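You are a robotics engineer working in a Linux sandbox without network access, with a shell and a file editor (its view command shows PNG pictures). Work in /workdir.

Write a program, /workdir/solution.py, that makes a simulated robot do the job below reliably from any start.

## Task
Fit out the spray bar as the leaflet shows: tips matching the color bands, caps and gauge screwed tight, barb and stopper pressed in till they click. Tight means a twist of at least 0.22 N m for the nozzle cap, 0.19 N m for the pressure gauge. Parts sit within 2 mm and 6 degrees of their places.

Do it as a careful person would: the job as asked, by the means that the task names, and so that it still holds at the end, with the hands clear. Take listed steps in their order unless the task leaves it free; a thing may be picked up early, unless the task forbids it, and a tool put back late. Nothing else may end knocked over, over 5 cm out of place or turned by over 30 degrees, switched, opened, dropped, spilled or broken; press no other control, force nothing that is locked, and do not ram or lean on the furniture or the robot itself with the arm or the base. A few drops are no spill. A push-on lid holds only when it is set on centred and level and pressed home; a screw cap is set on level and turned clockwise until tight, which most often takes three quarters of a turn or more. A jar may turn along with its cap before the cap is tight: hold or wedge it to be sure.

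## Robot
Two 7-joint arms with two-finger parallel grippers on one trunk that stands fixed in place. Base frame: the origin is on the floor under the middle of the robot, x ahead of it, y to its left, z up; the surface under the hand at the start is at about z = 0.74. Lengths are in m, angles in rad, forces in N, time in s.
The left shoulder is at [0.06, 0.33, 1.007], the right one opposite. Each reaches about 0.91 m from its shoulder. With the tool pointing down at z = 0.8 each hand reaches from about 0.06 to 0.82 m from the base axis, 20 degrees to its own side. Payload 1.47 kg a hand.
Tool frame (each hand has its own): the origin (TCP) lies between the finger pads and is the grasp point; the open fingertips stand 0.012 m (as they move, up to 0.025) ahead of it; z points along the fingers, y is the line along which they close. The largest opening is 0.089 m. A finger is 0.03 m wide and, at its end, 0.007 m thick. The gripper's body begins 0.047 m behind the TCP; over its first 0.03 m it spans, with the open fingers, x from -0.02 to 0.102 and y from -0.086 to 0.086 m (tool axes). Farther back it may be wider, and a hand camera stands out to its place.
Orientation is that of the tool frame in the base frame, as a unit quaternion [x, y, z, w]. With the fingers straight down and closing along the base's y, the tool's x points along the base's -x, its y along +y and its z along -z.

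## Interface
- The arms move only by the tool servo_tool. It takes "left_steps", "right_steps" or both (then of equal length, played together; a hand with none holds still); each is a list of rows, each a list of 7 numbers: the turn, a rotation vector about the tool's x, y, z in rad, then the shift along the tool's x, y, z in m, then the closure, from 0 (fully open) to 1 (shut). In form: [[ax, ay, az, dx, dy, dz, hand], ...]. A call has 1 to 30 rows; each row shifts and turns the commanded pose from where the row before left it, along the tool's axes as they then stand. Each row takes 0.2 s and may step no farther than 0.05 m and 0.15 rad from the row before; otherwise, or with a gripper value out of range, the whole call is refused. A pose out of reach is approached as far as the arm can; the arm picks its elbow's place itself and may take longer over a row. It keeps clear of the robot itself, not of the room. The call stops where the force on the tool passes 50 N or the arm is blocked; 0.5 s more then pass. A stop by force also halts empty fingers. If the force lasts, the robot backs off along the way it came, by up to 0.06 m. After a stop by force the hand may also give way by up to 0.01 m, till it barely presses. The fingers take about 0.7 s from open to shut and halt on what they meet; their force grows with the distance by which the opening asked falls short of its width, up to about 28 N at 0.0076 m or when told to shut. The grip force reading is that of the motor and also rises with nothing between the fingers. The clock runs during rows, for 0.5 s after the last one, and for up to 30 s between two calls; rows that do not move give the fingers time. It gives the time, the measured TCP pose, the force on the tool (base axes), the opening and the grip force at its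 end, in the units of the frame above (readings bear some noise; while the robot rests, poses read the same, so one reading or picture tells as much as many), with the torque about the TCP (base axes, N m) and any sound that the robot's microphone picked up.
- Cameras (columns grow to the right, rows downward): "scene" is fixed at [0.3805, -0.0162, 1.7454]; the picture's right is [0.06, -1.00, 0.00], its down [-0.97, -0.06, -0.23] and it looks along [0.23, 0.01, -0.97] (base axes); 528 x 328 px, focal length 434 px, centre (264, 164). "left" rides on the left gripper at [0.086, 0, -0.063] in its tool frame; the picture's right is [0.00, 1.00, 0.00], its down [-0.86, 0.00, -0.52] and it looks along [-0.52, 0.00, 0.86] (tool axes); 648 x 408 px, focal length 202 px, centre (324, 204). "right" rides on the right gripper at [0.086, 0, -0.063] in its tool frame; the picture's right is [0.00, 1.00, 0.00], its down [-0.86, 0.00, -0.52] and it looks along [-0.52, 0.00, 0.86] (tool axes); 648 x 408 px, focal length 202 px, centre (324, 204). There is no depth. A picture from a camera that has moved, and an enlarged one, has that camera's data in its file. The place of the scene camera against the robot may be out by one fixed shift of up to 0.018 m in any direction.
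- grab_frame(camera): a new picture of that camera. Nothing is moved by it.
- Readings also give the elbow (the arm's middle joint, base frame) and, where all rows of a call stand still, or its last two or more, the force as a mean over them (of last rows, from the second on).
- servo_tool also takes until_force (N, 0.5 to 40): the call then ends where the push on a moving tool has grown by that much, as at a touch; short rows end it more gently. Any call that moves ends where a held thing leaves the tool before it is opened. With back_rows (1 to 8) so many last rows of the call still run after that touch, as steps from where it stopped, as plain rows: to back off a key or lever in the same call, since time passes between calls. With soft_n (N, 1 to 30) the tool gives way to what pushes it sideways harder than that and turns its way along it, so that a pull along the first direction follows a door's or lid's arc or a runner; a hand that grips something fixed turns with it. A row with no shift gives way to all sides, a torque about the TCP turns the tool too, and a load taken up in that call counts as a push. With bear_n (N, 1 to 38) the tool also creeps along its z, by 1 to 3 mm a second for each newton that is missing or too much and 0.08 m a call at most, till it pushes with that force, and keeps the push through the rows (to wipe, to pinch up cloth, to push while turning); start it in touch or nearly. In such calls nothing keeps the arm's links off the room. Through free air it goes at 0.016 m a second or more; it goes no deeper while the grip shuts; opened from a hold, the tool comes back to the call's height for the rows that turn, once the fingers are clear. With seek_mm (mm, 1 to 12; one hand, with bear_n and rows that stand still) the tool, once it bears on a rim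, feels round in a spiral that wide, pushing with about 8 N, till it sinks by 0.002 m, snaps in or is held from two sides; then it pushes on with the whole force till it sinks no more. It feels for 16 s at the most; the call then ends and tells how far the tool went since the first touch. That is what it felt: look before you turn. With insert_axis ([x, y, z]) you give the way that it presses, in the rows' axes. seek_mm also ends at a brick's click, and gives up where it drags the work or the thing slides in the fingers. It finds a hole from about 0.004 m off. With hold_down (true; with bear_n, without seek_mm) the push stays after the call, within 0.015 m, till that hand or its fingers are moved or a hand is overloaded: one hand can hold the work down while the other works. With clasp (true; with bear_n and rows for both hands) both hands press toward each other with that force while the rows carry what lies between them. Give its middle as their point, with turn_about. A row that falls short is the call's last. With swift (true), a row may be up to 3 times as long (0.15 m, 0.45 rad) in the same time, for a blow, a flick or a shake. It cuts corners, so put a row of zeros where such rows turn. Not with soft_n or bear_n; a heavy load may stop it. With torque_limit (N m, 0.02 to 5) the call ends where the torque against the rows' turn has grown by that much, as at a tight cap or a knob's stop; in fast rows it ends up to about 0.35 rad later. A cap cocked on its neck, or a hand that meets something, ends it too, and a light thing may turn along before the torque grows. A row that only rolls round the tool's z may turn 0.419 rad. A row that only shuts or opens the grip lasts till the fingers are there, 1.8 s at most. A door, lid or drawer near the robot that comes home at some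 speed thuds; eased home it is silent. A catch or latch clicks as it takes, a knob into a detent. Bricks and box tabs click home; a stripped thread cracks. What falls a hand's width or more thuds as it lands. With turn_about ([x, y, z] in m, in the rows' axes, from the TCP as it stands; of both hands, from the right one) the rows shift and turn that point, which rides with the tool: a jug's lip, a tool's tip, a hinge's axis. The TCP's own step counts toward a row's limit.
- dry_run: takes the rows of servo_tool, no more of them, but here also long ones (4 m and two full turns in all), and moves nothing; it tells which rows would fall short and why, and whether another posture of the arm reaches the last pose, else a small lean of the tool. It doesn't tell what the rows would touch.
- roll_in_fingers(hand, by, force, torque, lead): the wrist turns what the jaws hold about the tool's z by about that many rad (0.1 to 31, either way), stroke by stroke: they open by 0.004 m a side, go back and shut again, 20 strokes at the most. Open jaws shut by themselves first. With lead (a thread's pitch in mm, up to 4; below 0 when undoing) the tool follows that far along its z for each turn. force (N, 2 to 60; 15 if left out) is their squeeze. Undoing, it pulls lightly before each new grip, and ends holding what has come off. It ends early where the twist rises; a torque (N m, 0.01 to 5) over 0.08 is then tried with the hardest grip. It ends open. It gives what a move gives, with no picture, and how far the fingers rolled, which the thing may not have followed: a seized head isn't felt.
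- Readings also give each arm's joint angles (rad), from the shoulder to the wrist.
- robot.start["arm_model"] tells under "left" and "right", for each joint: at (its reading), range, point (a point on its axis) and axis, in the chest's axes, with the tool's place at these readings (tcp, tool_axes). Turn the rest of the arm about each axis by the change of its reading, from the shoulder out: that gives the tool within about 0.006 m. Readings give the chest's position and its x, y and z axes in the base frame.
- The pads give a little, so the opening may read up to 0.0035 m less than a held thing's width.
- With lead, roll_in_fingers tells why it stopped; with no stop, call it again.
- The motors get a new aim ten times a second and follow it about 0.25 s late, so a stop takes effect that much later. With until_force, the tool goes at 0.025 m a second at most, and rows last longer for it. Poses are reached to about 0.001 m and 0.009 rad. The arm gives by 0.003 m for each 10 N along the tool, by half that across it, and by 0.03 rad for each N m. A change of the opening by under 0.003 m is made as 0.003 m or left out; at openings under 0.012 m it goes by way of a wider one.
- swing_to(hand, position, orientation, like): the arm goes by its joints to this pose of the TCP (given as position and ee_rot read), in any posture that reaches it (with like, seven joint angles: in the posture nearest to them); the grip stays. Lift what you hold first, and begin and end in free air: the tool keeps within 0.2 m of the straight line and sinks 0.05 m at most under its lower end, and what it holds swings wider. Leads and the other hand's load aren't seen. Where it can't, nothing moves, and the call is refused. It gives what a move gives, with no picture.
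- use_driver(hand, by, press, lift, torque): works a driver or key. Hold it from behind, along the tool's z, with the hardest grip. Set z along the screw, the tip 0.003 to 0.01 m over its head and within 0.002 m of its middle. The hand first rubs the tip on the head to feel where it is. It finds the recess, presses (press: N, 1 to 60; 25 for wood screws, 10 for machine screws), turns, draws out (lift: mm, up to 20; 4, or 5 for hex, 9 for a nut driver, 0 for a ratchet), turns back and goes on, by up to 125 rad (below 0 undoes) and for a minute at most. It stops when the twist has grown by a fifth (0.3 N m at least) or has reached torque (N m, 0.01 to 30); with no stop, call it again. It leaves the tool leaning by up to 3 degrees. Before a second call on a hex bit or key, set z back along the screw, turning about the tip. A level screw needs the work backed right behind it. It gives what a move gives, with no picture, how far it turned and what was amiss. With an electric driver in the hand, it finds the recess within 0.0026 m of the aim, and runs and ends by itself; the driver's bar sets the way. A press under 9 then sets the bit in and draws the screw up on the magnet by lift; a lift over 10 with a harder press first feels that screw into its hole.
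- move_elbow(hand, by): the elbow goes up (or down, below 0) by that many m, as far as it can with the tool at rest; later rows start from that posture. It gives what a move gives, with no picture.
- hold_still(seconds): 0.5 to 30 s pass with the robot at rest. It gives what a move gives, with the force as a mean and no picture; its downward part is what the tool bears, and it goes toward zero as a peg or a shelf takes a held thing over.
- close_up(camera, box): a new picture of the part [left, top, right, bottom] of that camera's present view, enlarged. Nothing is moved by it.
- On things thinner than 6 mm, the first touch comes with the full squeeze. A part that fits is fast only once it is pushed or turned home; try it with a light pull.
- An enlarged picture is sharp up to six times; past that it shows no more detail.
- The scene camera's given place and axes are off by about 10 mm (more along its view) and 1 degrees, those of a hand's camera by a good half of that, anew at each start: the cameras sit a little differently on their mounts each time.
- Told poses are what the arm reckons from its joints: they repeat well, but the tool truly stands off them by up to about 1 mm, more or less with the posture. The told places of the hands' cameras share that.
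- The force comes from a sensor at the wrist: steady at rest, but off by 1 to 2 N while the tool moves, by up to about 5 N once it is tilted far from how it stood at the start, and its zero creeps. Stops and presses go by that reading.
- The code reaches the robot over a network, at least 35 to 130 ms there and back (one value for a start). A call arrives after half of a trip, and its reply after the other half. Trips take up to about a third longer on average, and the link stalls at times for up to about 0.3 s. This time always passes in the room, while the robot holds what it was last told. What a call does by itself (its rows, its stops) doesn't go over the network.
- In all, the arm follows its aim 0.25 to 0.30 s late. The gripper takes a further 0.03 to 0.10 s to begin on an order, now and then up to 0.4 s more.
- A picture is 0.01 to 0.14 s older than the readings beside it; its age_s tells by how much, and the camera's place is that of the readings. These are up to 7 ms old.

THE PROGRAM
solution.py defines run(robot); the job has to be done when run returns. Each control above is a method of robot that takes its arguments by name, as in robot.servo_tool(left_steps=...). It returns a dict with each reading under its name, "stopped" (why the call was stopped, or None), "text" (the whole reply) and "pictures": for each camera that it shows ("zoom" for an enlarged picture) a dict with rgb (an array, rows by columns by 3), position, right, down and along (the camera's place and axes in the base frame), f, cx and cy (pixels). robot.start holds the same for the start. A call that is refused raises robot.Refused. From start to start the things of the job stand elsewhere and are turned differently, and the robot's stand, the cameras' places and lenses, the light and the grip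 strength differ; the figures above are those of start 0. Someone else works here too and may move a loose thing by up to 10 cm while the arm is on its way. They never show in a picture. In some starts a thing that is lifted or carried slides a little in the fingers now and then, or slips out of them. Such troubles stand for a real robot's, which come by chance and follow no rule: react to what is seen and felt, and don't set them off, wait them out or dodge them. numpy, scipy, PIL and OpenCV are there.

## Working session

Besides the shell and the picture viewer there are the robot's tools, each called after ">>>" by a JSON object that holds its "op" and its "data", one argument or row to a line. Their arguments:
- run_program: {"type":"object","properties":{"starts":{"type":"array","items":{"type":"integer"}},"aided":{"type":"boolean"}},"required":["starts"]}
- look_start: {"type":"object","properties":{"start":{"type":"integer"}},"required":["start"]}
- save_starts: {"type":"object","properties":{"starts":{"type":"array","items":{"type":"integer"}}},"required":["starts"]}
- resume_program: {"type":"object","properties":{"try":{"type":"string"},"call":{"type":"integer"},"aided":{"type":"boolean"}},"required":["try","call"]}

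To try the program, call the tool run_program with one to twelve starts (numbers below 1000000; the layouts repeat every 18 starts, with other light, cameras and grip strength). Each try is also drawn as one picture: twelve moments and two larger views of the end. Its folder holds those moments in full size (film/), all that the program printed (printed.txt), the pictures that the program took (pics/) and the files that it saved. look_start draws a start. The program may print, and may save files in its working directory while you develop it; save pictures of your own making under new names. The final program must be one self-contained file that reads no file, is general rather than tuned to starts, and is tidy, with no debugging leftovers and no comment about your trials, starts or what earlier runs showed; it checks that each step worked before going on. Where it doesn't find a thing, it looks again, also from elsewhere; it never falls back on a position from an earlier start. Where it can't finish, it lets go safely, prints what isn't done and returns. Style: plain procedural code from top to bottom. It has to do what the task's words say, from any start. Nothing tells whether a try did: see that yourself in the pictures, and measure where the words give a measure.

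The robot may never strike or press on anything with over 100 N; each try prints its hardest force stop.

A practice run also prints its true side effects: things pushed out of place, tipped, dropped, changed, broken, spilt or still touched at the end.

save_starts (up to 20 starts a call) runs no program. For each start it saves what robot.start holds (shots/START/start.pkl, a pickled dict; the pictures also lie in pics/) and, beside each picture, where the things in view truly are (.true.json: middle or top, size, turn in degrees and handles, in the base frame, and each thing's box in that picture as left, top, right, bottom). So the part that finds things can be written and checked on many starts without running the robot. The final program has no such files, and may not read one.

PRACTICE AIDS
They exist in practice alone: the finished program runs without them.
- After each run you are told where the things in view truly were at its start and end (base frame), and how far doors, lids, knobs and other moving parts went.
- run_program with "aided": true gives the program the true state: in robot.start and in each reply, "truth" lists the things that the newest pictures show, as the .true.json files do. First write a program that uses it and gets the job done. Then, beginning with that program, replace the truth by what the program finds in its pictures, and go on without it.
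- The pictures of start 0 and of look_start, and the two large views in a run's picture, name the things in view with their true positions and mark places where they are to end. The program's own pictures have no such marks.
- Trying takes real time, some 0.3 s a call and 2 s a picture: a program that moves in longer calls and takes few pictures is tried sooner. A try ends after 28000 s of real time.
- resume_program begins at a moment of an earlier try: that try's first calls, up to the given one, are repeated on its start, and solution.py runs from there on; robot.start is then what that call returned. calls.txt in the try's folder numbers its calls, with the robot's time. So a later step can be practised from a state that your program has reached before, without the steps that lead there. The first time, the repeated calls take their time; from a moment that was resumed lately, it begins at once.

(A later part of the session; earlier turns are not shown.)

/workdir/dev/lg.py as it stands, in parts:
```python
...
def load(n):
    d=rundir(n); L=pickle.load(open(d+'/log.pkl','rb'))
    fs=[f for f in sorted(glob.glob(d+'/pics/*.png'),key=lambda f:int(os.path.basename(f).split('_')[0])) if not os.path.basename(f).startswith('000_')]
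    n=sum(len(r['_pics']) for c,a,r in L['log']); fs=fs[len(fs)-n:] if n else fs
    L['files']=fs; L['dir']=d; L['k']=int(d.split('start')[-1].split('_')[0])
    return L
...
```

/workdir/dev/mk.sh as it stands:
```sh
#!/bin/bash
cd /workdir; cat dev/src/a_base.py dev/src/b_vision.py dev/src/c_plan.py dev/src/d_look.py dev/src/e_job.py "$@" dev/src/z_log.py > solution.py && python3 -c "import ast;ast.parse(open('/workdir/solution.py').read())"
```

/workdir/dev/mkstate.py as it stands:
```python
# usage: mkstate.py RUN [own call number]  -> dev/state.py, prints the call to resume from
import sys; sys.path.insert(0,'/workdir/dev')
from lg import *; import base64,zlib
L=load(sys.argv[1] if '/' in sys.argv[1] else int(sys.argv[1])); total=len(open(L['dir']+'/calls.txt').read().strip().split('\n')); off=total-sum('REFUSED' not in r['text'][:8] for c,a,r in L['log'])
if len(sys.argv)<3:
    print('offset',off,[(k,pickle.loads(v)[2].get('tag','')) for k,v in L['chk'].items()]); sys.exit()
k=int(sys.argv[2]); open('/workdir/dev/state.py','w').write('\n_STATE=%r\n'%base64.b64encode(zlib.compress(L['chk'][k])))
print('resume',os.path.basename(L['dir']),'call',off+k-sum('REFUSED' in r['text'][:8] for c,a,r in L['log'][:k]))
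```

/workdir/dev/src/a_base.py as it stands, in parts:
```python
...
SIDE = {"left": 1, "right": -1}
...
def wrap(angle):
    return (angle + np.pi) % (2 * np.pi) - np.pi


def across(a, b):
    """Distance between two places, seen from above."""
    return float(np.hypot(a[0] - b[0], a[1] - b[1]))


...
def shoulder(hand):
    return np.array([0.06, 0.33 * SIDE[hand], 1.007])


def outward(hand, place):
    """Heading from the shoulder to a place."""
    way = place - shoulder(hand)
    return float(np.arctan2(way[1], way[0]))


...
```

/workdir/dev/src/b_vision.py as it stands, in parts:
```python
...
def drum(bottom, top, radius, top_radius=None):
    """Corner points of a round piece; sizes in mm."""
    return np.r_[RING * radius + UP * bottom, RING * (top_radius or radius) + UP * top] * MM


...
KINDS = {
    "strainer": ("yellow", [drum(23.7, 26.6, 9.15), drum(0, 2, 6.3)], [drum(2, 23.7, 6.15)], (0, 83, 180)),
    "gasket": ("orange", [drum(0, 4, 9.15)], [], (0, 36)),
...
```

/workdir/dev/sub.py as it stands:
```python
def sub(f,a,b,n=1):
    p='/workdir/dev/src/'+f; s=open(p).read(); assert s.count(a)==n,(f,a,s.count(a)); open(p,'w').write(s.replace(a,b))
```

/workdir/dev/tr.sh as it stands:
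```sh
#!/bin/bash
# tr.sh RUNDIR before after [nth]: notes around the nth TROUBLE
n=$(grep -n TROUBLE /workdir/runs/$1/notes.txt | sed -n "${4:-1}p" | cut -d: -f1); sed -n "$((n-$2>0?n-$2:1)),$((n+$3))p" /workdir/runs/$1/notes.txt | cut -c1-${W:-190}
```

```bash
cd /workdir && cat dev/t14.py; cat dev/t29.py; cat dev/t30.py; cat dev/lg.py; cat dev/calls.py; cat dev/pics.py; nproc
```

```text
exec(open('/workdir/dev/vz.py').read())
import glob
NAME={'tip strainer':'strainer','tip gasket':'gasket','nozzle cap':'cap'}
def tk(n): return NAME.get(n,n.replace(' spray',''))
for d in sorted(glob.glob('/workdir/runs/017_*'))+sorted(glob.glob('/workdir/runs/010_*'))+['/workdir/runs/011_start0']:
    t=time.time(); L,vs=setup(d); T=[(tk(e['name']),np.array(e['centre'])) for e in truth(L['k'])]
    out=[]
    for p in world['parts']:
        m=middle(p); near=min(T,key=lambda e:across(e[1],m)); dd=across(near[1],m)
        tilt=round(np.degrees(np.arccos(np.clip(p['axes'][2,2],-1,1))))
        if dd>0.008 or near[0]!=p['kind'] or p['kind'] in('barb','stopper','gauge'):
            out.append('%s(%.0f,%.0f t%d m%.2f%s)'%(p['kind'],m[0]*1e3,m[1]*1e3,tilt,p['agreed'],' IS '+near[0] if dd<0.012 and near[0]!=p['kind'] else ''))
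    low=min(p['agreed'] for p in world['parts'] if any(k==p['kind'] and across(middle(p),c)<0.008 for k,c in T))
    miss=['%s(%.0f,%.0f)'%(k,c[0]*1e3,c[1]*1e3) for k,c in T if k in LOOSE and not any(p['kind']==k and across(middle(p),c)<0.008 for p in world['parts'])]
    print(L['k'],L['k']%18,'bar',(world['bar']['foot'][:2]*1e3).round(),round(np.degrees(np.arctan2(world['bar']['axes'][1,0],world['bar']['axes'][0,0]))),' '.join(out),'MISS',miss,'low %.2f'%low,len(vs),'%.0fs'%(time.time()-t),flush=True)
exec(open('/workdir/dev/vz.py').read())
A,B,C=[],[],[]
for d,pt,a in (('023_start41',(0.818,0.108,0.748),123),('023_start48',(0.736,0.42,0.748),64)):
    L=at_check('runs/'+d,a); n=0
    for i,v in enumerate(L['views']):
        if v['call']>a and 'look_down' in v['stack'] and n<4:
            v=view(L,i)
            if in_picture(v,project(v,np.array(pt)),25):
                n+=1; t=tones(v); A.append(crop(v,pt,25,160)); B.append(crop(v,pt,25,160,grey(likeness(v,'yellow'),-1,1))); C.append(crop(v,pt,25,160,grey(t[...,0]-t[...,1],-0.1,0.6)))
                print(d,v['call'],round(pixels_per_mm(v,np.array(pt)),2),[(round(np.degrees(np.arccos(p['axes'][2,2].clip(-1,1)))),round(p['match'],2)) for p in find(v,'strainer',out_of_sight(v)) if across(middle(p),pt)<0.025])
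sheet(A+B+C,8)
ims=[]
for d,pt,a in (('023_start41',(0.818,0.108,0.748),123),('023_start48',(0.736,0.42,0.748),64)):
    L=at_check('runs/'+d,a); V=[view(L,i) for i,v in enumerate(L['views']) if v['call']>a and 'look_down' in v['stack']][:7]
    t=time.time(); P=[p for p in find_parts(V) if across(middle(p),pt)<0.03]
    print([(p['kind'],(middle(p)*1e3).round(),round(np.degrees(np.arccos(p['axes'][2,2].clip(-1,1)))),round(p['agreed'],2)) for p in P],time.time()-t)
    for v in V:
        if in_picture(v,project(v,np.array(pt)),25):
            F=[p for p in find(v,'strainer',out_of_sight(v)) if across(middle(p),pt)<0.025]; p=max(F,key=lambda p:p['match'])
            im=cv2.resize(bgr(v),None,fx=4,fy=4,interpolation=cv2.INTER_CUBIC); w=dict(v,f=v['f']*4,centre=v['centre']*4,rgb=im[...,::-1].astype(np.float32)); w.pop('fingers')
            ims.append(crop(w,pt,22,300,draw(w,[p],txt=False)))
sheet(ims,4)
exec(open('/workdir/dev/vz.py').read())
data=[]
for d,pt,a in (('023_start41',(0.818,0.108,0.748),123),('023_start48',(0.736,0.42,0.748),64)):
    L=at_check('runs/'+d,a); n=0
    for i,v in enumerate(L['views']):
        if v['call']>a and 'look_down' in v['stack'] and n<5:
            v=view(L,i)
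            if in_picture(v,project(v,np.array(pt)),25) and pixels_per_mm(v,np.array(pt))>1.02:
                F=[p for p in find(v,'strainer',out_of_sight(v)) if across(middle(p),pt)<0.025 and p['rank']==1]
                if F: n+=1; data.append((v,max(F,key=lambda p:p['match']),pt))
def setk(f0,top,e,r0,r1): KINDS['strainer']=('yellow',[drum(f0,top,9.15),drum(0,e,r0,r1)],[drum(e,f0,6.15)],(0,83,180))
def fits(P): setk(*P); return [fit(v,p,ON_A_FLOOR,(3,2,1.2,0.8)) for v,p,_ in data]
P=[23.2,26.4,2.5,4.5,6.2]; best=np.mean([f['match'] for f in fits(P)]); print(best)
for it in range(2):
    for j,st in enumerate((0.3,0.3,0.3,0.3,0.2)):
        for sg in (1,-1):
            while True:
                Q=list(P); Q[j]+=sg*st; s=np.mean([f['match'] for f in fits(Q)])
                if s>best+0.004: P,best=Q,s
                else: break
    print(np.round(P,1),best)
F=fits(P); ims=[]
for (v,_,pt),p in zip(data,F):
    print(round(p['match'],2),(middle(p)*1e3).round(1),np.degrees(np.arctan2(p['axes'][1,2],p['axes'][0,2])).round(1),end='; ')
    im=cv2.resize(bgr(v),None,fx=4,fy=4,interpolation=cv2.INTER_CUBIC); w=dict(v,f=v['f']*4,centre=v['centre']*4,rgb=im[...,::-1].astype(np.float32)); w.pop('fingers')
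    ims.append(crop(w,pt,20,240,draw(w,[p],txt=False)))
sheet(ims,5)
import pickle,glob,cv2,numpy as np,json,os,sys
def rundir(n):
    return sorted(glob.glob('/workdir/runs/%03d_*'%n))[0] if isinstance(n,int) else n
def load(n):
    d=rundir(n); L=pickle.load(open(d+'/log.pkl','rb'))
    fs=[f for f in sorted(glob.glob(d+'/pics/*.png'),key=lambda f:int(os.path.basename(f).split('_')[0])) if not os.path.basename(f).startswith('000_')]
    n=sum(len(r['_pics']) for c,a,r in L['log']); fs=fs[len(fs)-n:] if n else fs
    L['files']=fs; L['dir']=d; L['k']=int(d.split('start')[-1].split('_')[0])
    return L
def view(L,i):
    v=dict(L['views'][i]); v['rgb']=cv2.imread(L['files'][v['n']])[...,::-1].astype(np.float32); return v
def bgr(v): return np.ascontiguousarray(np.clip(v['rgb'],0,255)[...,::-1].astype('u1'))
def truth(k):
    T={}
    for c in ('scene','left','right'):
        t=json.load(open('/workdir/shots/%d/pics/000_%s.true.json'%(k%18,c)))
        for e in (t if isinstance(t,list) else t['things']):
            p=e['centre']; T[(e['name'],tuple(p))]=e
    return list(T.values())
exec(open('/workdir/dev/vz.py').read())
L=load(sys.argv[1] if '/' in sys.argv[1] else int(sys.argv[1])); a,b=int(sys.argv[2]),int(sys.argv[3])
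import re
for i in range(a-1,min(b,len(L['log']))):
    c,arg,r=L['log'][i]
    if c=='close_up': print(i+1,'pic',r.get('_n'),arg['camera']); continue
    h='left' if 'left_steps' in arg or arg.get('hand')=='left' else 'right' if 'right_steps' in arg or arg.get('hand')=='right' else (sys.argv[4] if len(sys.argv)>4 else 'left')
    if h+'_position' not in r: print(i+1,c,r.get('text','')[:300]); continue
    rows=np.array(arg.get(h+'_steps',[[0]*7])); R=Rotation.from_quat(r[h+'_ee_rot']).as_matrix()
    extra=[l for l in r['text'].split('\n') if not re.match(r'(left_|right_|clock|chest)',l)]
    print(i+1,'%.1f'%r['clock'],h[0],len(rows),(R@rows[:,3:6].sum(0)*1e3).round(1),{k:v for k,v in arg.items() if 'steps' not in k},(np.array(r[h+'_position'])*1e3).round(1),'h%.1f l%.1f'%(np.degrees(np.arctan2(R[0,1],-R[1,1])),np.degrees(np.arctan2(R[2,0],-R[2,2]))),'F',r[h+'_wrist_force'],'Tz',r[h+'_wrist_torque'][2],'w%.1f'%(r[h+'_gripper_width']*1e3),r[h+'_grasp_force'],' '.join(extra)[:230])
exec(open('/workdir/dev/vz.py').read())
L=load(sys.argv[1] if '/' in sys.argv[1] else int(sys.argv[1])); cols,sc=int(sys.argv[2]),float(sys.argv[3]); ims=[]
for i,v in enumerate(L['views']):
    if any((str(v['call'])==s) or (s in v['stack'][:2]) or ('-' in s and int(s.split('-')[0])<=v['call']<=int(s.split('-')[1])) for s in sys.argv[4:]):
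        im=bgr(view(L,i)); cv2.putText(im,'%d %s'%(v['call'],v['stack'][1]),(4,22),0,0.7,(0,255,255),2); ims.append(im)
mont(ims,'/workdir/v/a.png',cols,sc)
2
```

```bash
cd /workdir && python3 - <<'E'
exec(open('/workdir/dev/sub.py').read())
sub('dev/src/b_vision.py','[drum(23.7, 26.6, 9.15), drum(0, 2, 6.3)], [drum(2, 23.7, 6.15)]','[drum(23.8, 26.5, 9.15), drum(0, 2.45, 4.6, 6.2)], [drum(2.45, 23.8, 6.15)]')
E
cat dev/sub.py; time python3 dev/t14.py 2>&1 | cut -c1-260; python3 dev/t29.py
```

```text
def sub(f,a,b,n=1):
    p='/workdir/dev/src/'+f; s=open(p).read(); assert s.count(a)==n,(f,a,s.count(a)); open(p,'w').write(s.replace(a,b))
22 4 bar [750. -34.] 0 stopper(460,-161 t90 m0.84) barb(654,-455 t97 m0.74) gauge(768,-320 t0 m0.58) strainer(756,163 t83 m0.42) strainer(783,127 t83 m0.35) cap(786,-354 t90 m0.34) MISS [] low 0.68 7 5s
23 5 bar [700. -34.] 0 stopper(612,-224 t90 m0.77) barb(400,-53 t97 m0.65) gauge(698,-413 t0 m0.49) MISS [] low 0.60 7 6s
24 6 bar [700.  14.] 0 stopper(629,1 t90 m0.80) barb(455,-203 t97 m0.75) gauge(648,-191 t0 m0.40) strainer(730,162 t83 m0.36) MISS [] low 0.66 7 7s
25 7 bar [700.  14.] 0 stopper(441,-1 t90 m0.79) barb(727,-315 t97 m0.74) gauge(463,-245 t0 m0.47) MISS [] low 0.55 7 6s
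27 9 bar [700. -36.] 0 stopper(588,2 t90 m0.80) barb(377,-122 t97 m0.68) gauge(345,-278 t0 m0.51) MISS [] low 0.65 7 6s
28 10 bar [700. -34.] 0 stopper(665,26 t90 m0.77) barb(545,1 t97 m0.73) gauge(508,-99 t0 m0.49) strainer(731,-185 t83 m0.35) yellow tip(722,-243 t101 m0.34) MISS [] low 0.50 7 7s
29 11 bar [700.  16.] 0 stopper(699,-267 t90 m0.83) barb(467,-151 t97 m0.71) gauge(371,-99 t0 m0.50) MISS [] low 0.56 7 5s
31 13 bar [798. -84.] 0 stopper(764,-351 t90 m0.80) barb(648,-86 t97 m0.75) gauge(625,-422 t0 m0.61) MISS [] low 0.71 7 6s
32 14 bar [748.  16.] 0 stopper(708,-335 t90 m0.80) barb(630,-206 t97 m0.72) gauge(613,-68 t0 m0.58) strainer(754,212 t83 m0.36) cap(773,-23 t90 m0.34) MISS [] low 0.61 7 7s
33 15 bar [ 700. -186.] 0 barb(550,-170 t97 m0.69) stopper(667,-157 t90 m0.48) gauge(379,-523 t0 m0.45) MISS [] low 0.61 7 7s
34 16 bar [750. -84.] 0 stopper(675,-222 t90 m0.83) barb(479,11 t97 m0.70) gauge(556,-452 t0 m0.55) cap(776,-55 t90 m0.43) strainer(761,-295 t83 m0.39) MISS [] low 0.66 7 5s
35 17 bar [700.  16.] 0 stopper(482,-188 t90 m0.83) barb(530,-351 t97 m0.77) gauge(435,-336 t0 m0.64) MISS [] low 0.60 7 6s
1 1 bar [698. -34.] 0 stopper(537,-109 t90 m0.74) barb(425,-358 t97 m0.72) gauge(548,-384 t0 m0.55) MISS [] low 0.45 6 5s
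11 11 bar [700.  16.] 0 stopper(699,-267 t90 m0.82) barb(467,-150 t97 m0.72) gauge(371,-98 t0 m0.52) yellow tip(722,-214 t0 m0.38) strainer(710,-143 t83 m0.36) MISS [] low 0.57 6 5s
12 12 bar [800.  16.] 0 barb(541,151 t97 m0.73) stopper(720,79 t90 m0.59) gauge(705,-149 t0 m0.51) MISS [] low 0.51 6 4s
2 2 bar [750. -84.] 0 stopper(689,-468 t90 m0.78) barb(654,-130 t97 m0.71) gauge(519,-79 t0 m0.53) red tip(790,-196 t0 m0.47) cap(776,-54 t90 m0.39) cap(776,-260 t90 m0.39) cap(777,-143 t90 m0.33) MISS [] low 0.66 6 5s
3 3 bar [ 700. -184.] 0 stopper(522,-241 t90 m0.81) barb(497,-307 t97 m0.71) gauge(412,-522 t50 m0.52) strainer(709,-406 t83 m0.36) MISS [] low 0.66 6 5s
8 8 bar [750. -36.] 0 stopper(477,-313 t90 m0.76) barb(694,-448 t97 m0.69) gauge(539,-149 t0 m0.52) cap(776,-5 t90 m0.38) MISS [] low 0.54 6 4s
0 0 bar [698.  14.] 0 stopper(349,-141 t90 m0.78) barb(663,-60 t97 m0.59) gauge(459,11 t0 m0.57) strainer(720,-222 t0 m0.44) strainer(707,-135 t83 m0.35) yellow tip(718,-204 t101 m0.35) MISS [] low 0.40 7 6s
023_start41 126 1.58 [(83, 0.43), (0, 0.4), (83, 0.65), (83, 0.33)]
023_start41 130 1.05 [(83, 0.41), (0, 0.46), (83, 0.76), (83, 0.75)]
023_start41 137 1.0 [(0, 0.33), (83, 0.7), (83, 0.69)]
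023_start41 147 1.0 [(0, 0.35), (83, 0.65), (83, 0.64)]
023_start48 68 1.54 [(0, 0.38), (83, 0.58), (83, 0.33)]
023_start48 72 1.01 [(0, 0.43), (83, 0.62), (83, 0.46), (180, 0.32), (83, 0.32)]
023_start48 84 2.04 [(0, 0.42), (83, 0.63), (83, 0.3)]
023_start48 86 2.05 [(0, 0.43), (83, 0.7), (83, 0.64), (180, 0.35)]
[('strainer', array([817., 108., 748.]), 83, 0.6)] 4.1543450355529785
[('strainer', array([737., 420., 748.]), 83, 0.5)] 3.841728925704956Traceback (most recent call last):
  File "<stdin>", line 2, in <module>
  File "<string>", line 2, in sub
FileNotFoundError: [Errno 2] No such file or directory: '/workdir/dev/src/dev/src/b_vision.py'

real	1m46.221s
user	1m45.912s
sys	0m1.033s
```

```bash
cd /workdir && grep -n -A12 "PLAN gauge" runs/023_start49/notes.txt | cut -c1-220 | head -60; echo; grep -n TROUBLE runs/023_start49/notes.txt | cut -c1-200
```

```text
183:1031 625 PLAN gauge [625.1, -425.1] 0  right 3.17 [-10.0, 55.0, 10.0, 55.0] 16.5 -4.0 1.0
184-1042 628 hover gauge [1.5, 2.0, 0.0] 0.86
185-1049 631 down False [-0.1, -0.4, 0.1] [1.4, 0.2, 0.5]
186-1053 635 shut 49.7 27.9 [1.7, -0.1, 0.6]
187-1062 639 held gauge [-1.1, -0.2] 0.48 slid [-0.6, 0.0, 2.0] 0.28 0.52 49.7
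188-1062 640 port gauge port [-0.1, 1.2] 0.95
189-1068 646 feed [0.0, 0.0] False -4.3 20.24 [-46.7, -13.4] [1.9, -0.1, -0.3]
190-1071 647 bear 10.0 {} 2.1 [-47.0, -13.4, -12.2] [1.6, 0.4, -0.2] 49.7  
191-1072 648 bear 2.0 {'soft_n': 3.0} 1.9 [-47.0, -13.7, -16.0] [1.4, 0.0, -0.7] 49.7  
192-1072 648 sought 25.6 -9.66 [-47.0, -13.6]
193-1074 650 turn 19.88 -0.2 25.8 [1.4, -0.1, -0.1] 0.01 False 
194-1078 652 TROUBLE the right arm stopped on its way: stopped in row 4 (right hand): the force on the tool passed its limit at 70 N (the readings are from after the stop); the commanded pose is now the measured one [0.8
195-1085 656 held gauge [-0.5, 0.2] 0.0 slid [-1.3, 1.3, 1.8] 0.15 0.0 58.8
--
199:1134 682 PLAN gauge [735.4, 79.3] 0  left 0.18 [-20.0, 35.0, -20.0, 35.0] 16.5 0.0 1.0
200-1138 685 hover gauge [-1.5, 2.0, 0.0] 0.16
201-1138 685 TROUBLE the gauge is not where it was seen [0.7, 0.1, 0.8]
202-1179 707 close []
203:1179 707 PLAN gauge [735.6, 79.1] 0  left 0.49 [-40.0, 35.0, -20.0, 35.0] 16.5 0.0 1.0
204-1184 710 hover gauge [-1.3, 2.6, 0.0] 0.15
205-1184 710 TROUBLE the gauge is not where it was seen [0.7, 0.1, 0.8]
206-1226 732 close []
207-1249 745 swing [0.2, 0.0, -0.1, 1.9, 0.0, 1.1, 0.1]
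208-1269 754 close []
209:1269 754 PLAN gauge [733.5, 82.7] 0  left 0.5 [0.0, 35.0, -20.0, 35.0] 16.5 0.0 1.0
210-1274 757 hover gauge [-2.0, 0.6, 0.0] 0.31
211-1278 759 down False [-0.4, 0.1, 0.6] [-1.3, 0.3, -0.9]
212-1280 761 shut 27.6 27.9 [-2.1, 1.7, 5.9]
213-1280 761 TROUBLE the jaws did not shut on the gauge [0.7, 0.1, 0.8]
214-1287 766 sits gauge [1.8, 1.3, -1.1] 0.04
215-1404 826 TROUBLE no gauge was found [0.7, 0.2, 1.0]
216-1432 841 swing [0.3, 0.0, -0.2, 1.9, 0.0, 1.1, 0.1]
217-1532 890 TROUBLE no gauge was found [0.7, 0.2, 1.0]

76: 392 244 TROUBLE the right arm stopped on its way: stopped in row 27 (right hand): the held thing left the tool; the commanded pose is now the measured one [0.7, -0.2, 0.9]
194:1078 652 TROUBLE the right arm stopped on its way: stopped in row 4 (right hand): the force on the tool passed its limit at 70 N (the readings are from after the stop); the commanded pose is now t
201:1138 685 TROUBLE the gauge is not where it was seen [0.7, 0.1, 0.8]
205:1184 710 TROUBLE the gauge is not where it was seen [0.7, 0.1, 0.8]
213:1280 761 TROUBLE the jaws did not shut on the gauge [0.7, 0.1, 0.8]
215:1404 826 TROUBLE no gauge was found [0.7, 0.2, 1.0]
217:1532 890 TROUBLE no gauge was found [0.7, 0.2, 1.0]
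```

```bash
cd /workdir && python3 - <<'E'
exec(open('/workdir/dev/sub.py').read())
sub('b_vision.py','[drum(23.7, 26.6, 9.15), drum(0, 2, 6.3)], [drum(2, 23.7, 6.15)]','[drum(23.8, 26.5, 9.15), drum(0, 2.45, 4.6, 6.2)], [drum(2.45, 23.8, 6.15)]')
E
python3 dev/t29.py; python3 - <<'E'
import sys; sys.path.insert(0,'/workdir/dev')
from lg import *
L=load('/workdir/runs/023_start49')
for i in range(620,656):
    c,a,r=L['log'][i]
    if c!='close_up': print(i+1,c,len(a.get('right_steps',[])),np.round(r['right_position'],4),r['right_joint angles'],np.round(r['right_elbow'],2),(r['stopped'] or '')[:80], [l for l in r['text'].split('\n') if 'short' in l or 'limit' in l][:1])
E
```

```text
023_start41 126 1.58 [(83, 0.43), (0, 0.39), (83, 0.84), (83, 0.68)]
023_start41 130 1.05 [(83, 0.45), (0, 0.47), (83, 0.84), (83, 0.83)]
023_start41 137 1.0 [(0, 0.33), (83, 0.75), (83, 0.72)]
023_start41 147 1.0 [(0, 0.33), (83, 0.7), (83, 0.67)]
023_start48 68 1.54 [(0, 0.37), (83, 0.66), (83, 0.4)]
023_start48 72 1.01 [(0, 0.42), (83, 0.63), (83, 0.5), (180, 0.32), (83, 0.3)]
023_start48 84 2.04 [(0, 0.4), (83, 0.74), (83, 0.42)]
023_start48 86 2.05 [(0, 0.42), (83, 0.85), (83, 0.85)]
[('strainer', array([817., 108., 748.]), 83, 0.69)] 4.157010078430176
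[('strainer', array([736., 420., 748.]), 83, 0.55)] 3.590762138366699
621 servo_tool 5 [ 0.7988 -0.2351  0.8711] [0.37, 0.764, -0.311, 1.456, 0.48, 0.461, -0.367] [ 0.29 -0.26  1.18]  []
622 servo_tool 15 [ 0.5206 -0.4853  0.9099] [0.316, -0.087, -0.654, 2.431, 0.033, 0.421, -0.216] [ 0.08 -0.36  1.3 ]  []
624 servo_tool 5 [ 0.5604 -0.4121  0.9099] [0.386, 0.049, -0.55, 2.244, 0.042, 0.613, -0.028] [ 0.13 -0.33  1.3 ]  []
626 servo_tool 11 [ 0.5575 -0.4138  0.8134] [-0.878, 0.695, 0.794, 2.634, 0.271, -1.035, -0.555] [ 0.23 -0.47  1.21]  []
627 servo_tool 1 [ 0.5578 -0.4124  0.8134] [-0.873, 0.695, 0.792, 2.634, 0.271, -1.037, -0.555] [ 0.23 -0.47  1.21]  []
629 servo_tool 8 [ 0.6233 -0.422   0.8134] [-0.787, 0.749, 0.754, 2.407, 0.333, -0.897, -0.623] [ 0.25 -0.47  1.19]  []
630 servo_tool 1 [ 0.6231 -0.4221  0.8136] [-0.78, 0.75, 0.752, 2.405, 0.344, -0.904, -0.623] [ 0.25 -0.46  1.19]  []
631 servo_tool 10 [ 0.6226 -0.4229  0.782 ] [-0.742, 0.859, 0.696, 2.365, 0.29, -0.972, -0.628] [ 0.27 -0.47  1.17]  []
632 servo_tool 1 [ 0.6223 -0.4218  0.7821] [-0.74, 0.859, 0.698, 2.365, 0.291, -0.974, -0.628] [ 0.27 -0.47  1.17]  []
633 servo_tool 1 [ 0.6235 -0.4218  0.782 ] [-0.747, 0.864, 0.7, 2.365, 0.279, -0.974, -0.621] [ 0.27 -0.47  1.17]  []
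634 servo_tool 1 [ 0.6224 -0.4226  0.7812] [-0.75, 0.855, 0.698, 2.368, 0.278, -0.958, -0.627] [ 0.26 -0.47  1.17]  []
635 servo_tool 1 [ 0.6224 -0.4226  0.7814] [-0.75, 0.855, 0.698, 2.368, 0.278, -0.958, -0.627] [ 0.26 -0.47  1.17]  []
636 servo_tool 6 [ 0.6226 -0.4229  0.8016] [-0.777, 0.789, 0.735, 2.393, 0.316, -0.922, -0.632] [ 0.25 -0.47  1.19]  []
637 servo_tool 30 [0.7431 0.0542 0.8511] [0.522, 1.312, 0.675, 0.665, 1.51, -0.763, -1.84] [ 0.3  -0.16  1.04]  []
638 servo_tool 1 [0.7435 0.0537 0.8511] [0.52, 1.311, 0.674, 0.668, 1.508, -0.763, -1.838] [ 0.3  -0.16  1.04]  []
641 servo_tool 7 [0.7468 0.0517 0.8496] [0.574, 1.412, 0.735, 0.415, 1.581, -0.777, -2.04] [ 0.29 -0.14  1.01]  ['right hand out of reach, approached as far as the arm can: row 2 (row 2: the arm is stretched; short by 0.011 m and 0.0 rad)']
642 servo_tool 1 [0.7481 0.0511 0.849 ] [0.569, 1.407, 0.731, 0.429, 1.576, -0.771, -2.03] [ 0.29 -0.14  1.02]  ['right hand out of reach, approached as far as the arm can: row 1 (row 1: the arm is stretched; short by 0.035 m and 0.0 rad)']
643 servo_tool 1 [0.7481 0.0511 0.849 ] [0.569, 1.408, 0.731, 0.429, 1.576, -0.771, -2.03] [ 0.29 -0.14  1.02]  ['right hand out of reach, approached as far as the arm can: row 1 (row 1: the arm is stretched; short by 0.022 m and 0.0 rad)']
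644 servo_tool 1 [0.748  0.0511 0.849 ] [0.569, 1.408, 0.731, 0.429, 1.576, -0.771, -2.03] [ 0.29 -0.14  1.02]  ['right hand out of reach, approached as far as the arm can: row 1 (row 1: the arm is stretched; short by 0.022 m and 0.0 rad)']
645 servo_tool 1 [0.748  0.0511 0.849 ] [0.569, 1.408, 0.731, 0.429, 1.576, -0.771, -2.03] [ 0.29 -0.14  1.02]  ['right hand out of reach, approached as far as the arm can: row 1 (row 1: the arm is stretched; short by 0.022 m and 0.0 rad)']
646 servo_tool 18 [0.7505 0.051  0.8467] [0.555, 1.396, 0.719, 0.468, 1.571, -0.756, -2.007] [ 0.29 -0.14  1.02]  ['right hand out of reach, approached as far as the arm can: row 2 (row 2: the arm is stretched; short by 0.006 m and 0.0 rad)']
647 servo_tool 7 [0.7502 0.0511 0.8206] [0.578, 1.459, 0.712, 0.41, 1.559, -0.731, -2.002] [ 0.29 -0.14  1.  ]  []
648 servo_tool 6 [0.7502 0.0508 0.8168] [0.579, 1.47, 0.71, 0.403, 1.557, -0.728, -2.0] [ 0.29 -0.14  1.  ]  []
649 servo_tool 4 [0.7497 0.0503 0.8165] [0.559, 1.415, 0.641, 0.532, 1.541, -0.719, -1.88] [ 0.29 -0.15  1.01]  ['right hand out of reach, approached as far as the arm can: row 1 (row 1: the arm is stretched; short by 0.005 m and 0.07 rad)']
650 servo_tool 1 [0.7492 0.0506 0.8166] [0.56, 1.415, 0.641, 0.531, 1.541, -0.721, -1.88] [ 0.29 -0.15  1.01]  []
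651 servo_tool 12 [0.7557 0.0275 0.8173] [-0.012, 1.072, 0.681, 1.374, 0.745, 0.136, -1.585] [ 0.34 -0.3   1.11] stopped in row 9 (right hand): the force on the tool passed its limit at 68 N (t ['stopped in row 9 (right hand): the force on the tool passed its limit at 68 N (the readings are from after the stop); the commanded pose is now the measured one']
652 servo_tool 5 [0.7539 0.0267 0.8167] [-0.026, 1.075, 0.668, 1.353, 0.707, 0.229, -1.599] [ 0.34 -0.31  1.11] stopped in row 4 (right hand): the force on the tool passed its limit at 70 N (t ['stopped in row 4 (right hand): the force on the tool passed its limit at 70 N (the readings are from after the stop); the commanded pose is now the measured one']
653 servo_tool 6 [0.7548 0.0267 0.8354] [-0.019, 1.037, 0.642, 1.347, 0.691, 0.283, -1.553] [ 0.33 -0.3   1.12]  []
654 servo_tool 15 [ 0.5266 -0.0036  0.8091] [-0.41, 1.412, 1.354, 2.311, 0.541, -1.168, -1.522] [ 0.35 -0.4   1.04]  []
655 servo_tool 1 [ 0.5281 -0.0024  0.8077] [-0.398, 1.417, 1.351, 2.3, 0.539, -1.176, -1.515] [ 0.35 -0.4   1.04]  []
```

```bash
cd /workdir && python3 - <<'E'
import pickle,numpy as np
s=pickle.load(open('shots/0/start.pkl','rb'))
m=s['arm_model']
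for h in m:
    print(h)
    x=m[h]
    if isinstance(x,dict):
        for k,v in x.items(): print(' ',k,v)
    else: print(x)
E
grep -n TROUBLE runs/023_start51/notes.txt | cut -c1-220
```

```text
left
  at [1.13778, -0.3166, -0.70581, 1.96803, -0.20752, 1.42227, -2.65395]
  range [[-3.05433, 3.05433], [-2.02458, 2.05949], [-3.05433, 3.05433], [-0.05236, 3.15905], [-3.05433, 3.05433], [-1.65806, 3.10669], [-3.05433, 3.05433]]
  point [[0.06, 0.33, 0.0], [0.06, 0.33, 0.0], [0.0217, 0.4128, 0.2784], [0.0686, 0.3926, 0.2909], [0.3851, 0.2424, 0.3148], [0.3851, 0.2424, 0.3148], [0.4522, 0.207, 0.2177]]
  axis [[0.0, 0.0, -1.0], [0.9077, 0.4196, 0.0], [0.1306, -0.2825, -0.9503], [0.4323, 0.8789, -0.2019], [-0.8733, 0.4638, 0.1491], [0.4693, 0.8831, 0.0018], [0.0002, -0.0022, 1.0]]
  slides [False, False, False, False, False, False, False]
  tcp [0.4521, 0.2073, 0.0679]
  tool_axes [[-1.0, 0.0008, 0.0002], [0.0008, 1.0, 0.0022], [-0.0002, 0.0022, -1.0]]
right
  at [1.45089, -0.37333, -0.87825, 2.09719, -0.30386, 1.30271, -2.45742]
  range [[-3.05433, 3.05433], [-2.02458, 2.05949], [-3.05433, 3.05433], [-0.05236, 3.15905], [-3.05433, 3.05433], [-1.65806, 3.10669], [-3.05433, 3.05433]]
  point [[0.06, -0.33, 0.0], [0.06, -0.33, 0.0], [0.0472, -0.4361, 0.2728], [0.0911, -0.41, 0.285], [0.3755, -0.205, 0.2652], [0.3755, -0.205, 0.2652], [0.4345, -0.1573, 0.1681]]
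  axis [[0.0, 0.0, 1.0], [-0.9928, 0.1197, 0.0], [-0.0437, -0.3621, 0.9311], [-0.5481, 0.7879, 0.2807], [0.7441, 0.6126, -0.2665], [-0.6373, 0.7706, -0.0079], [0.0038, -0.0071, -1.0]]
  slides [False, False, False, False, False, False, False]
  tcp [0.435, -0.1583, 0.0183]
  tool_axes [[-1.0, -0.0067, -0.0038], [-0.0067, 1.0, -0.0072], [0.0038, -0.0071, -1.0]]
78: 407 245 TROUBLE the right arm stopped on its way: stopped in row 6 (right hand): the held thing left the tool; the commanded pose is now the measured one [0.6, 0.0, 0.8]
176: 967 580 TROUBLE the right arm stopped on its way: stopped in row 7 (right hand): the held thing left the tool; the commanded pose is now the measured one [0.7, -0.3, 0.9]
254:1456 840 TROUBLE the left arm does not reach its pose [0.5, -0.1, 0.9]
272:1532 886 TROUBLE the right arm stopped on its way: stopped in row 19 (right hand): the held thing left the tool; the commanded pose is now the measured one [0.5, -0.2, 0.8]
```

```bash
cd /workdir && cat > dev/t31.py <<'E'
exec(open('/workdir/dev/vz.py').read())
import glob
for h in SIDE:
    R=[]
    for d in sorted(glob.glob('/workdir/runs/023_*')):
        L=pickle.load(open(d+'/log.pkl','rb'))
        for c,a,r in L['log']:
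            if h+'_position' in r and (h+'_steps' in a):
                q=np.array(r[h+'_joint angles']); p=np.array(r[h+'_position']); A=Rotation.from_quat(r[h+'_ee_rot']).as_matrix()
                hd=np.arctan2(A[0,1],-A[1,1]); az=outward(h,p); ln=np.arctan2(A[2,0],-A[2,2])
                if abs(q[2])<0.25 and abs(q[4])<0.25: R.append((az,wrap(hd-az),q[0],q[6],across(p,shoulder(h)),p[2],ln,q[1],q[3],q[5]))
    R=np.array(R); print(h,len(R),np.polyfit(R[:,0],R[:,2],1).round(2),np.polyfit(R[:,1],R[:,3],1).round(2))
    k=(R[:,5]>0.97); print([np.linalg.lstsq(np.c_[np.ones(k.sum()),R[k,4]-0.46,R[k,5]-1,R[k,6]],R[k,j],rcond=None)[0].round(2) for j in (7,8,9)])
E
python3 dev/t31.py; cat dev/t27.py | head -20; grep -rn "dry_run" dev/*.py | head -3; grep -l dry_run runs/*/calls.txt | head
```

```text
left 587 [-0.93  0.06] [ 1.04 -0.  ]
[array([-0.11,  3.64, -1.21, -0.47]), array([ 2.  , -3.49, -4.63,  1.  ]), array([ 1.24, -0.14,  5.96, -1.52])]
right 936 [0.92 0.01] [-1.17  0.02]
[array([-0.05,  3.75, -0.34, -0.68]), array([ 1.89, -4.15, -4.54,  1.31]), array([ 1.3 ,  0.43,  5.94, -1.64])]
exec(open('/workdir/dev/vz.py').read())
import glob
for d in sorted(sum((glob.glob('/workdir/runs/%s_*'%a) for a in sys.argv[1:]),[])):
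    L=load(d); out=[]
    bar=[pickle.loads(v)[0]['bar']['foot'] for v in L['chk'].values()][:1]
    for h in SIDE:
        E=np.array([r[h+'_elbow'] for c,a,r in L['log'] if h+'_elbow' in r]); i=(E[:,1]*SIDE[h]).argmax(); j=E[:,0].argmin()
        out.append('%s far y %s back %s low %.2f'%(h[0],E[i].round(2),E[j].round(2),E[:,2].min()))
    print(d[-11:],bar and bar[0][:2].round(2),' | '.join(out),[ (i+1) for i,(c,a,r) in enumerate(L['log']) if 'leant' in r.get('text','')][:4])
```

```bash
cd /workdir && W=170 dev/tr.sh 023_start51 6 22 2; echo ....; W=170 dev/tr.sh 023_start51 8 30 3
```

```text
 929 563 turn 381.03 -1.1 9.1 [1.5, -1.2, 0.1] 0.32 True 
 938 569 close [('cap', 0.66)]
 938 569 PLAN cap [406.8, -347.4] 0  right 2.51 [160.0, 30.0, 0.0, 30.0] 1.5 0.0 0.76
 950 573 hover cap [-0.2, 0.5, 0.0] 0.77
 955 575 down False [-0.1, -0.3, -0.1] [0.0, -0.3, -0.4]
 957 577 shut 33.6 27.7 [0.2, -0.2, -0.9]
 967 580 TROUBLE the right arm stopped on its way: stopped in row 7 (right hand): the held thing left the tool; the commanded pose is now the measured one [0.7, -0.3, 0.9
 973 585 sits cap [-0.1, -1.1, -0.5] 0.14
1008 605 close [('cap', 0.66)]
1008 605 PLAN cap [643.0, -335.0] 0  right 1.18 [10.0, 30.0, 0.0, 30.0] 1.5 0.0 0.76
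1013 607 swing [0.3, 0.0, -0.2, 1.9, 0.0, 1.1, 0.1]
1019 610 hover cap [0.1, 0.2, 0.0] 0.76
1025 612 down False [0.8, -0.2, 0.9] [-0.4, -0.7, 1.0]
1028 615 shut 33.2 28.4 [-0.4, -0.9, 0.7]
1032 619 held cap [0.3, 0.1] 0.76 slid [-0.6, 0.0, -0.5] 3.38 0.74 33.2
1032 620 port red tip [-0.5, -0.1] 0.67
1040 623 feed [0.0, 0.0] True 8.2 -7.0 [0.2, 0.2] [-0.1, -1.6, 1.1]
1044 626 turn 59.92 -2.1 10.3 [2.1, -1.1, 4.1] 0.02 False 
1058 633 turn 179.87 -1.7 9.9 [1.3, 1.0, 2.8] 0.04 False 
1072 640 turn 300.03 -3.9 12.1 [0.6, -1.0, 3.6] 0.03 False 
1084 646 pull [41.9]
1085 647 turn 359.83 -1.7 9.9 [0.3, -3.1, 0.9] 0.23 True 
1092 652 pull [72.3]
1093 653 turn 361.8 -1.8 10.0 [1.7, -2.1, 0.0] 0.48 True 
1103 659 close [('gauge', 0.46)]
1103 659 PLAN gauge [377.6, -525.6] 0  right 1.37 [-170.0, 30.0, 20.0, 30.0] 16.5 0.0 1.0
1113 663 hover gauge [-1.7, 0.5, 0.0] 0.56
1119 666 down False [0.1, -0.6, 0.5] [0.8, -0.2, -0.5]
1121 668 shut 49.6 27.7 [0.8, -0.6, -0.8]
....
1451 833 swing [-2.2, -1.4, 1.9, 0.5, -1.8, -1.5, 2.4]
1452 834 SHORT [42.1, -0.7, -67.7] [-2.2, -1.4, 1.8, 0.5, -1.8, -1.5, 2.4]
1453 836 REFUSED it found no way there; nothing moved
1453 836 swing [-2.2, -1.4, 1.8, 0.5, -1.7, -1.5, 2.4]
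1454 837 SHORT [40.0, 1.6, -46.8] [-2.1, -1.4, 1.6, 0.6, -1.6, -1.6, 2.4]
1455 839 REFUSED it found no way there; nothing moved
1455 839 swing [-2.2, -1.3, 1.6, 0.5, -1.6, -1.6, 2.4]
1456 840 SHORT [37.3, 3.4, -20.5] [-2.2, -1.3, 1.6, 0.5, -1.6, -1.6, 2.4]
1456 840 TROUBLE the left arm does not reach its pose [0.5, -0.1, 0.9]
1458 842 SHORT [-80.9, 22.2, 90.1] [-2.2, -1.3, 1.6, 0.4, -1.6, -1.6, 2.4]
1459 844 REFUSED it found no way there; nothing moved
1459 844 swing [-2.2, -1.3, 1.6, 0.4, -1.6, -1.6, 2.4]
1460 845 SHORT [-81.8, 24.0, -0.3] [-2.2, -1.3, 1.6, 0.5, -1.6, -1.6, 2.4]
1462 847 REFUSED it found no way there; nothing moved
1462 847 swing [-2.2, -1.3, 1.6, 0.5, -1.6, -1.6, 2.4]
1463 848 SHORT [-82.2, 25.5, 10.4] [-2.2, -1.3, 1.6, 0.4, -1.6, -1.7, 2.4]
1464 850 REFUSED it found no way there; nothing moved
1464 850 swing [-2.2, -1.3, 1.6, 0.4, -1.6, -1.7, 2.5]
1465 851 SHORT [-83.8, 26.5, 19.7] [-2.2, -1.3, 1.6, 0.4, -1.6, -1.7, 2.5]
1474 855 swing [-0.3, 0.0, 0.4, 1.9, 0.0, 1.1, 0.1]
1499 868 swing [-0.1, 0.0, 0.2, 1.9, 0.0, 1.1, 0.1]
1512 876 close [('stopper', 0.65)]
1512 876 PLAN stopper [396.8, 70.3] 0  right 0.71 [110.0, 30.0, 0.0, 30.0] 7.5 0.0 1.0
1518 879 hover stopper [-0.3, -0.1, 0.0] 0.9
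1524 882 down False [-0.1, -0.1, 0.4] [-1.1, -1.1, -1.0]
1526 884 shut 23.1 28.0 [-1.3, -0.8, -0.7]
1532 886 TROUBLE the right arm stopped on its way: stopped in row 19 (right hand): the held thing left the tool; the commanded pose is now the measured one [0.5, -0.2, 0.
1575 908 close [('stopper', 0.65)]
1575 908 PLAN stopper [521.0, -151.0] 0  right 0.87 [100.0, 30.0, 0.0, 30.0] 7.5 0.0 1.0
1582 911 hover stopper [-0.1, 0.1, 0.0] 0.9
1588 914 down False [-0.1, -0.1, -0.3] [-1.1, -1.3, -0.8]
1590 916 shut 23.5 28.1 [-1.0, -1.2, -0.9]
1599 920 held stopper [-0.1, -0.1] 0.46 slid [-1.1, -0.1, -1.1] 1.41 0.46 23.5
1599 921 port flush port [-0.9, -0.4] 0.92
1606 924 feed [0.0, 0.0] True 5.5 1.7 [-0.5, 0.0] [-0.4, -1.0, 0.8]
1611 929 sits stopper [-0.3, -0.3, 0.7] 0.89
1621 935 bear 25.0 {'soft_n': 3.0} 3.0 [-0.5, 0.5, -1.4] [-4.0, 0.1, 24.4] 0.0 snap 
1624 936 bear 2.0 {'soft_n': 3.0} 2.3 [-3.4, 1.4, -1.2] [0.7, -1.7, 2.5] 0.0  
1624 936 tamp 4.12 2.72 [-3.4, 1.3] [0.0, 30.0] snap
```

```bash
cd /workdir && cat > dev/jt.py <<'E'
exec(open('/workdir/dev/vz.py').read())
L=load(sys.argv[1]); a,b=int(sys.argv[2]),int(sys.argv[3]); last=None
for i in range(a-1,min(b,len(L['log']))):
    c,arg,r=L['log'][i]
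    if c=='close_up': continue
    h='left' if 'left_steps' in arg or arg.get('hand')=='left' else 'right'
    if h+'_position' not in r: print(i+1,c,r['text'][:100]); continue
    R=Rotation.from_quat(r[h+'_ee_rot']).as_matrix(); q=np.array(r[h+'_joint angles'])
    if last is not None and np.abs(q-last).max()<0.15 and not r['stopped']: continue
    last=q
    print(i+1,c[:5],h[0],len(arg.get(h+'_steps',[])),(np.array(r[h+'_position'])*1e3).round().astype(int),'h%.0f l%.0f'%(np.degrees(np.arctan2(R[0,1],-R[1,1])),np.degrees(np.arctan2(R[2,0],-R[2,2]))),q.round(1),'E',np.round(r[h+'_elbow'],2),(r['stopped'] or '')[:70],'OUT'*('out of reach' in r['text']))
E
grep -n "PLAN\|TROUBLE" runs/023_start51/notes.txt | tail -12 | cut -c1-150; python3 dev/jt.py runs/023_start51 770 857
```

```text
157: 838 506 PLAN cap [618.5, -260.4] 0  right 1.44 [-30.0, 30.0, 10.0, 30.0] 1.5 0.0 0.76
172: 938 569 PLAN cap [406.8, -347.4] 0  right 2.51 [160.0, 30.0, 0.0, 30.0] 1.5 0.0 0.76
176: 967 580 TROUBLE the right arm stopped on its way: stopped in row 7 (right hand): the held thing left the tool; the commanded pose is now the meas
179:1008 605 PLAN cap [643.0, -335.0] 0  right 1.18 [10.0, 30.0, 0.0, 30.0] 1.5 0.0 0.76
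195:1103 659 PLAN gauge [377.6, -525.6] 0  right 1.37 [-170.0, 30.0, 20.0, 30.0] 16.5 0.0 1.0
215:1292 756 PLAN barb [549.2, -170.8] 97  right 4.79 [97.9, -32.0, 10.0, 65.0] 28.44 -22.0 0.99
234:1380 801 PLAN stopper [673.4, -149.1] 90 relay right 7.84 [1.7, 15.0, 145.0, 15.0] -18.5 -18.0 0.69
240:1420 820 PLAN stopper [549.2, -129.9] 90 relay left 3.97 [324.6, 60.0, -100.0, -30.0] 0.5 16.0 1.0
254:1456 840 TROUBLE the left arm does not reach its pose [0.5, -0.1, 0.9]
268:1512 876 PLAN stopper [396.8, 70.3] 0  right 0.71 [110.0, 30.0, 0.0, 30.0] 7.5 0.0 1.0
272:1532 886 TROUBLE the right arm stopped on its way: stopped in row 19 (right hand): the held thing left the tool; the commanded pose is now the mea
274:1575 908 PLAN stopper [521.0, -151.0] 0  right 0.87 [100.0, 30.0, 0.0, 30.0] 7.5 0.0 1.0
770 servo r 7 [679  32 862] h10 l65 [ 0.9  0.9 -0.2  1.7  0.8 -0.6 -0.3] E [ 0.23 -0.13  1.16]  
772 servo r 19 [679  31 853] h10 l65 [ 0.9  0.9 -0.2  1.7  0.8 -0.7 -0.3] E [ 0.23 -0.13  1.15] stopped in row 10 (right hand): the force on the tool changed by as mu 
777 servo r 6 [ 679   31 1000] h10 l65 [ 1.2  0.7 -0.5  1.6  1.4 -0.4 -0.9] E [ 0.17 -0.14  1.21]  
778 swing r 0 [ 580 -300 1030] h0 l10 [ 0.2  0.  -0.1  1.9 -0.   1.1  0.1] E [ 0.11 -0.33  1.3 ]  
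779 servo r 14 [659  28 909] h10 l30 [ 0.5  0.5  0.1  1.7 -0.5  0.5  0.7] E [ 0.23 -0.23  1.23]  
782 servo r 5 [703  35 886] h10 l30 [ 0.5  0.7  0.1  1.4 -0.4  0.5  0.7] E [ 0.26 -0.22  1.2 ]  
786 servo r 12 [703  35 876] h10 l30 [ 0.5  0.7  0.   1.5 -0.4  0.5  0.7] E [ 0.26 -0.22  1.19] stopped in row 11 (right hand): the force on the tool changed by as mu 
794 servo r 12 [702  35 876] h10 l30 [ 0.5  0.7  0.   1.5 -0.4  0.5  0.7] E [ 0.26 -0.21  1.19] stopped in row 10 (right hand): the force on the tool changed by as mu 
795 servo r 12 [704  36 875] h10 l32 [ 0.5  0.7  0.   1.5 -0.5  0.4  0.7] E [ 0.26 -0.21  1.19] stopped in row 9 (right hand): the force on the tool passed its limit  
798 servo r 13 [ 568 -235  910] h16 l21 [-0.   0.   0.2  2.3  0.1  0.4 -0.2] E [ 0.12 -0.32  1.3 ]  
800 servo r 5 [ 608 -167  909] h17 l14 [ 0.1  0.2  0.2  2.  -0.1  0.7  0.1] E [ 0.18 -0.31  1.28]  
802 servo r 8 [ 606 -151  812] h2 l15 [ 0.3  0.4  0.1  2.1 -0.2  0.4  0.5] E [ 0.22 -0.28  1.25]  
805 servo r 6 [ 650 -151  813] h2 l15 [ 0.2  0.5  0.1  1.9 -0.2  0.5  0.4] E [ 0.25 -0.28  1.23]  
811 servo r 30 [ 579 -144  798] h129 l15 [-0.4  0.8  0.8  1.8 -0.4  1.  -1.8] E [ 0.28 -0.39  1.2 ]  
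812 servo r 4 [ 570 -144  798] h145 l15 [-0.4  0.8  0.9  1.7 -0.4  1.  -2. ] E [ 0.29 -0.39  1.19]  
814 servo r 16 [ 569 -144  770] h145 l15 [-0.4  0.8  0.8  1.7 -0.4  1.  -2. ] E [ 0.29 -0.39  1.18] stopped in row 12 (right hand): the force on the tool changed by as mu 
817 servo r 29 [ 446 -222  910] h22 l21 [-0.7 -0.6  1.   2.6  1.   0.7 -0.8] E [-0.02 -0.2   1.26]  
819 servo r 5 [ 487 -156  910] h22 l14 [-1.  -0.5  1.4  2.4  0.8  0.8 -0.6] E [ 0.03 -0.19  1.27]  
821 servo r 15 [ 420 -500 1000] h-20 l10 [-1.3 -0.6  0.8  2.4  0.5  1.1 -0.5] E [ 0.07 -0.2   1.27]  
822 servo l 22 [490 -89 909] h-35 l60 [-1.4 -0.6  2.1  2.4 -0.3 -0.7  0.8] E [0.07 0.13 1.23]  
823 servo l 20 [489 -89 811] h-35 l60 [-1.5 -1.   2.2  2.3 -0.1 -0.9  0.9] E [0.09 0.07 1.15]  
825 servo l 7 [ 535 -123  810] h-35 l60 [-1.6 -1.   2.3  2.1 -0.2 -0.7  0.9] E [0.12 0.07 1.13]  
831 servo l 27 [ 482 -118  798] h-71 l11 [-2.2 -1.4  2.3  0.4 -2.2 -1.3  2.5] E [0.27 0.12 1.03]  OUT
832 servo l 10 [ 481 -118  831] h-70 l11 [-2.2 -1.4  1.9  0.5 -1.8 -1.5  2.4] E [0.27 0.12 1.05]  OUT
833 swing_to REFUSED it found no way there; nothing moved
836 swing_to REFUSED it found no way there; nothing moved
837 servo l 14 [ 477 -114  863] h-70 l11 [-2.1 -1.4  1.6  0.6 -1.6 -1.6  2.4] E [0.26 0.11 1.06]  OUT
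839 swing_to REFUSED it found no way there; nothing moved
844 swing_to REFUSED it found no way there; nothing moved
847 swing_to REFUSED it found no way there; nothing moved
850 swing_to REFUSED it found no way there; nothing moved
855 swing l 0 [ 580  300 1030] h0 l10 [-0.3  0.   0.4  1.9 -0.   1.1  0.1] E [0.11 0.33 1.3 ]  
856 servo l 16 [428 -63 929] h-47 l14 [ 0.1  0.1  0.7  2.1 -0.1  0.7  0.1] E [0.14 0.29 1.29]  
```

```bash
cd /workdir && python3 dev/mkstate.py runs/023_start51 | cut -c1-400; python3 dev/calls.py runs/023_start51 850 855 left | cut -c1-330; sed -n '828,834p' runs/023_start51/calls.txt | cut -c1-150
```

```text
offset 0 [(30, 'strainer'), (57, 'strainer'), (87, 'strainer'), (112, 'strainer'), (139, 'gasket'), (172, 'gasket'), (204, 'gasket'), (237, 'gasket'), (298, 'green tip'), (326, 'yellow tip'), (353, 'blue tip'), (377, 'red tip'), (401, 'cap'), (454, 'cap'), (502, 'cap'), (565, 'cap'), (655, 'gauge'), (750, 'barb'), (797, 'stopper')]
850 swing_to REFUSED it found no way there; nothing moved
851 1465.1 l 7 [ 76.5 -41.6 -19.2] {} [ 470.  -106.2  929.7] h-69.7 l11.9 F [-0.3, -1.5, -0.3] Tz 0.02 w23.5 28.0 left hand out of reach, approached as far as the arm can: row 2 (row 2: joint 6 at its end (1 is at the shoulder); short by 0.009 m and 0.035 rad) left joints allow a turn about the tool's z of: [5.411, -0.698] stops
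852 1466.1 l 1 [0. 0. 0.] {} [ 470.8 -105.6  929.5] h-69.7 l12.0 F [-0.3, -1.5, -0.3] Tz 0.02 w29.6 0.0 left joints allow a turn about the tool's z of: [5.411, -0.698] heard: thud stops so far: 1, the hardest at 50 N
853 1467.2 l 5 [ 0.1  0.2 30. ] {} [ 469.5 -105.1  933. ] h-69.5 l12.2 F [-0.3, -1.5, -0.2] Tz 0.02 w29.6 0.0 left hand out of reach, approached as far as the arm can: row 2 (row 2: joint 6 at its end (1 is at the shoulder); short by 0.008 m and 0.0 rad) left joints allow a turn about the tool's z of: [5.411, -0.698] stops so fa
854 1468.0 l 3 [ 0.3 -0.5 56.3] {} [ 468.2 -102.9  941.4] h-69.5 l12.1 F [-0.4, -1.6, -0.3] Tz 0.02 w29.6 0.0 left hand out of reach, approached as far as the arm can: row 1 (row 1: joint 6 at its end (1 is at the shoulder); short by 0.018 m and 0.0 rad) left joints allow a turn about the tool's z of: [5.411, -0.698] stops so fa
855 1474.4 l 1 [0. 0. 0.] {'hand': 'left', 'position': [0.58, 0.3, 1.03], 'orientation': [0.9961946980917454, 0.0, 0.08715574274765815, 0.0], 'like': [0.1, 0.1, 0.0, 1.8, 0.0, 1.0, 0.0]} [ 579.8  299.9 1030.3] h0.0 l10.0 F [-0.3, -1.5, -0.4] Tz 0.03 w29.6 0.0 stops so far: 1, the hardest at 50 N
828 1442.3 s servo_tool
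829 1443.4 s servo_tool
830 1445.3 s servo_tool
831 1449.2 s servo_tool
832 1450.7 s servo_tool
833 1451.9 s servo_tool
834 1452.9 s servo_tool
```

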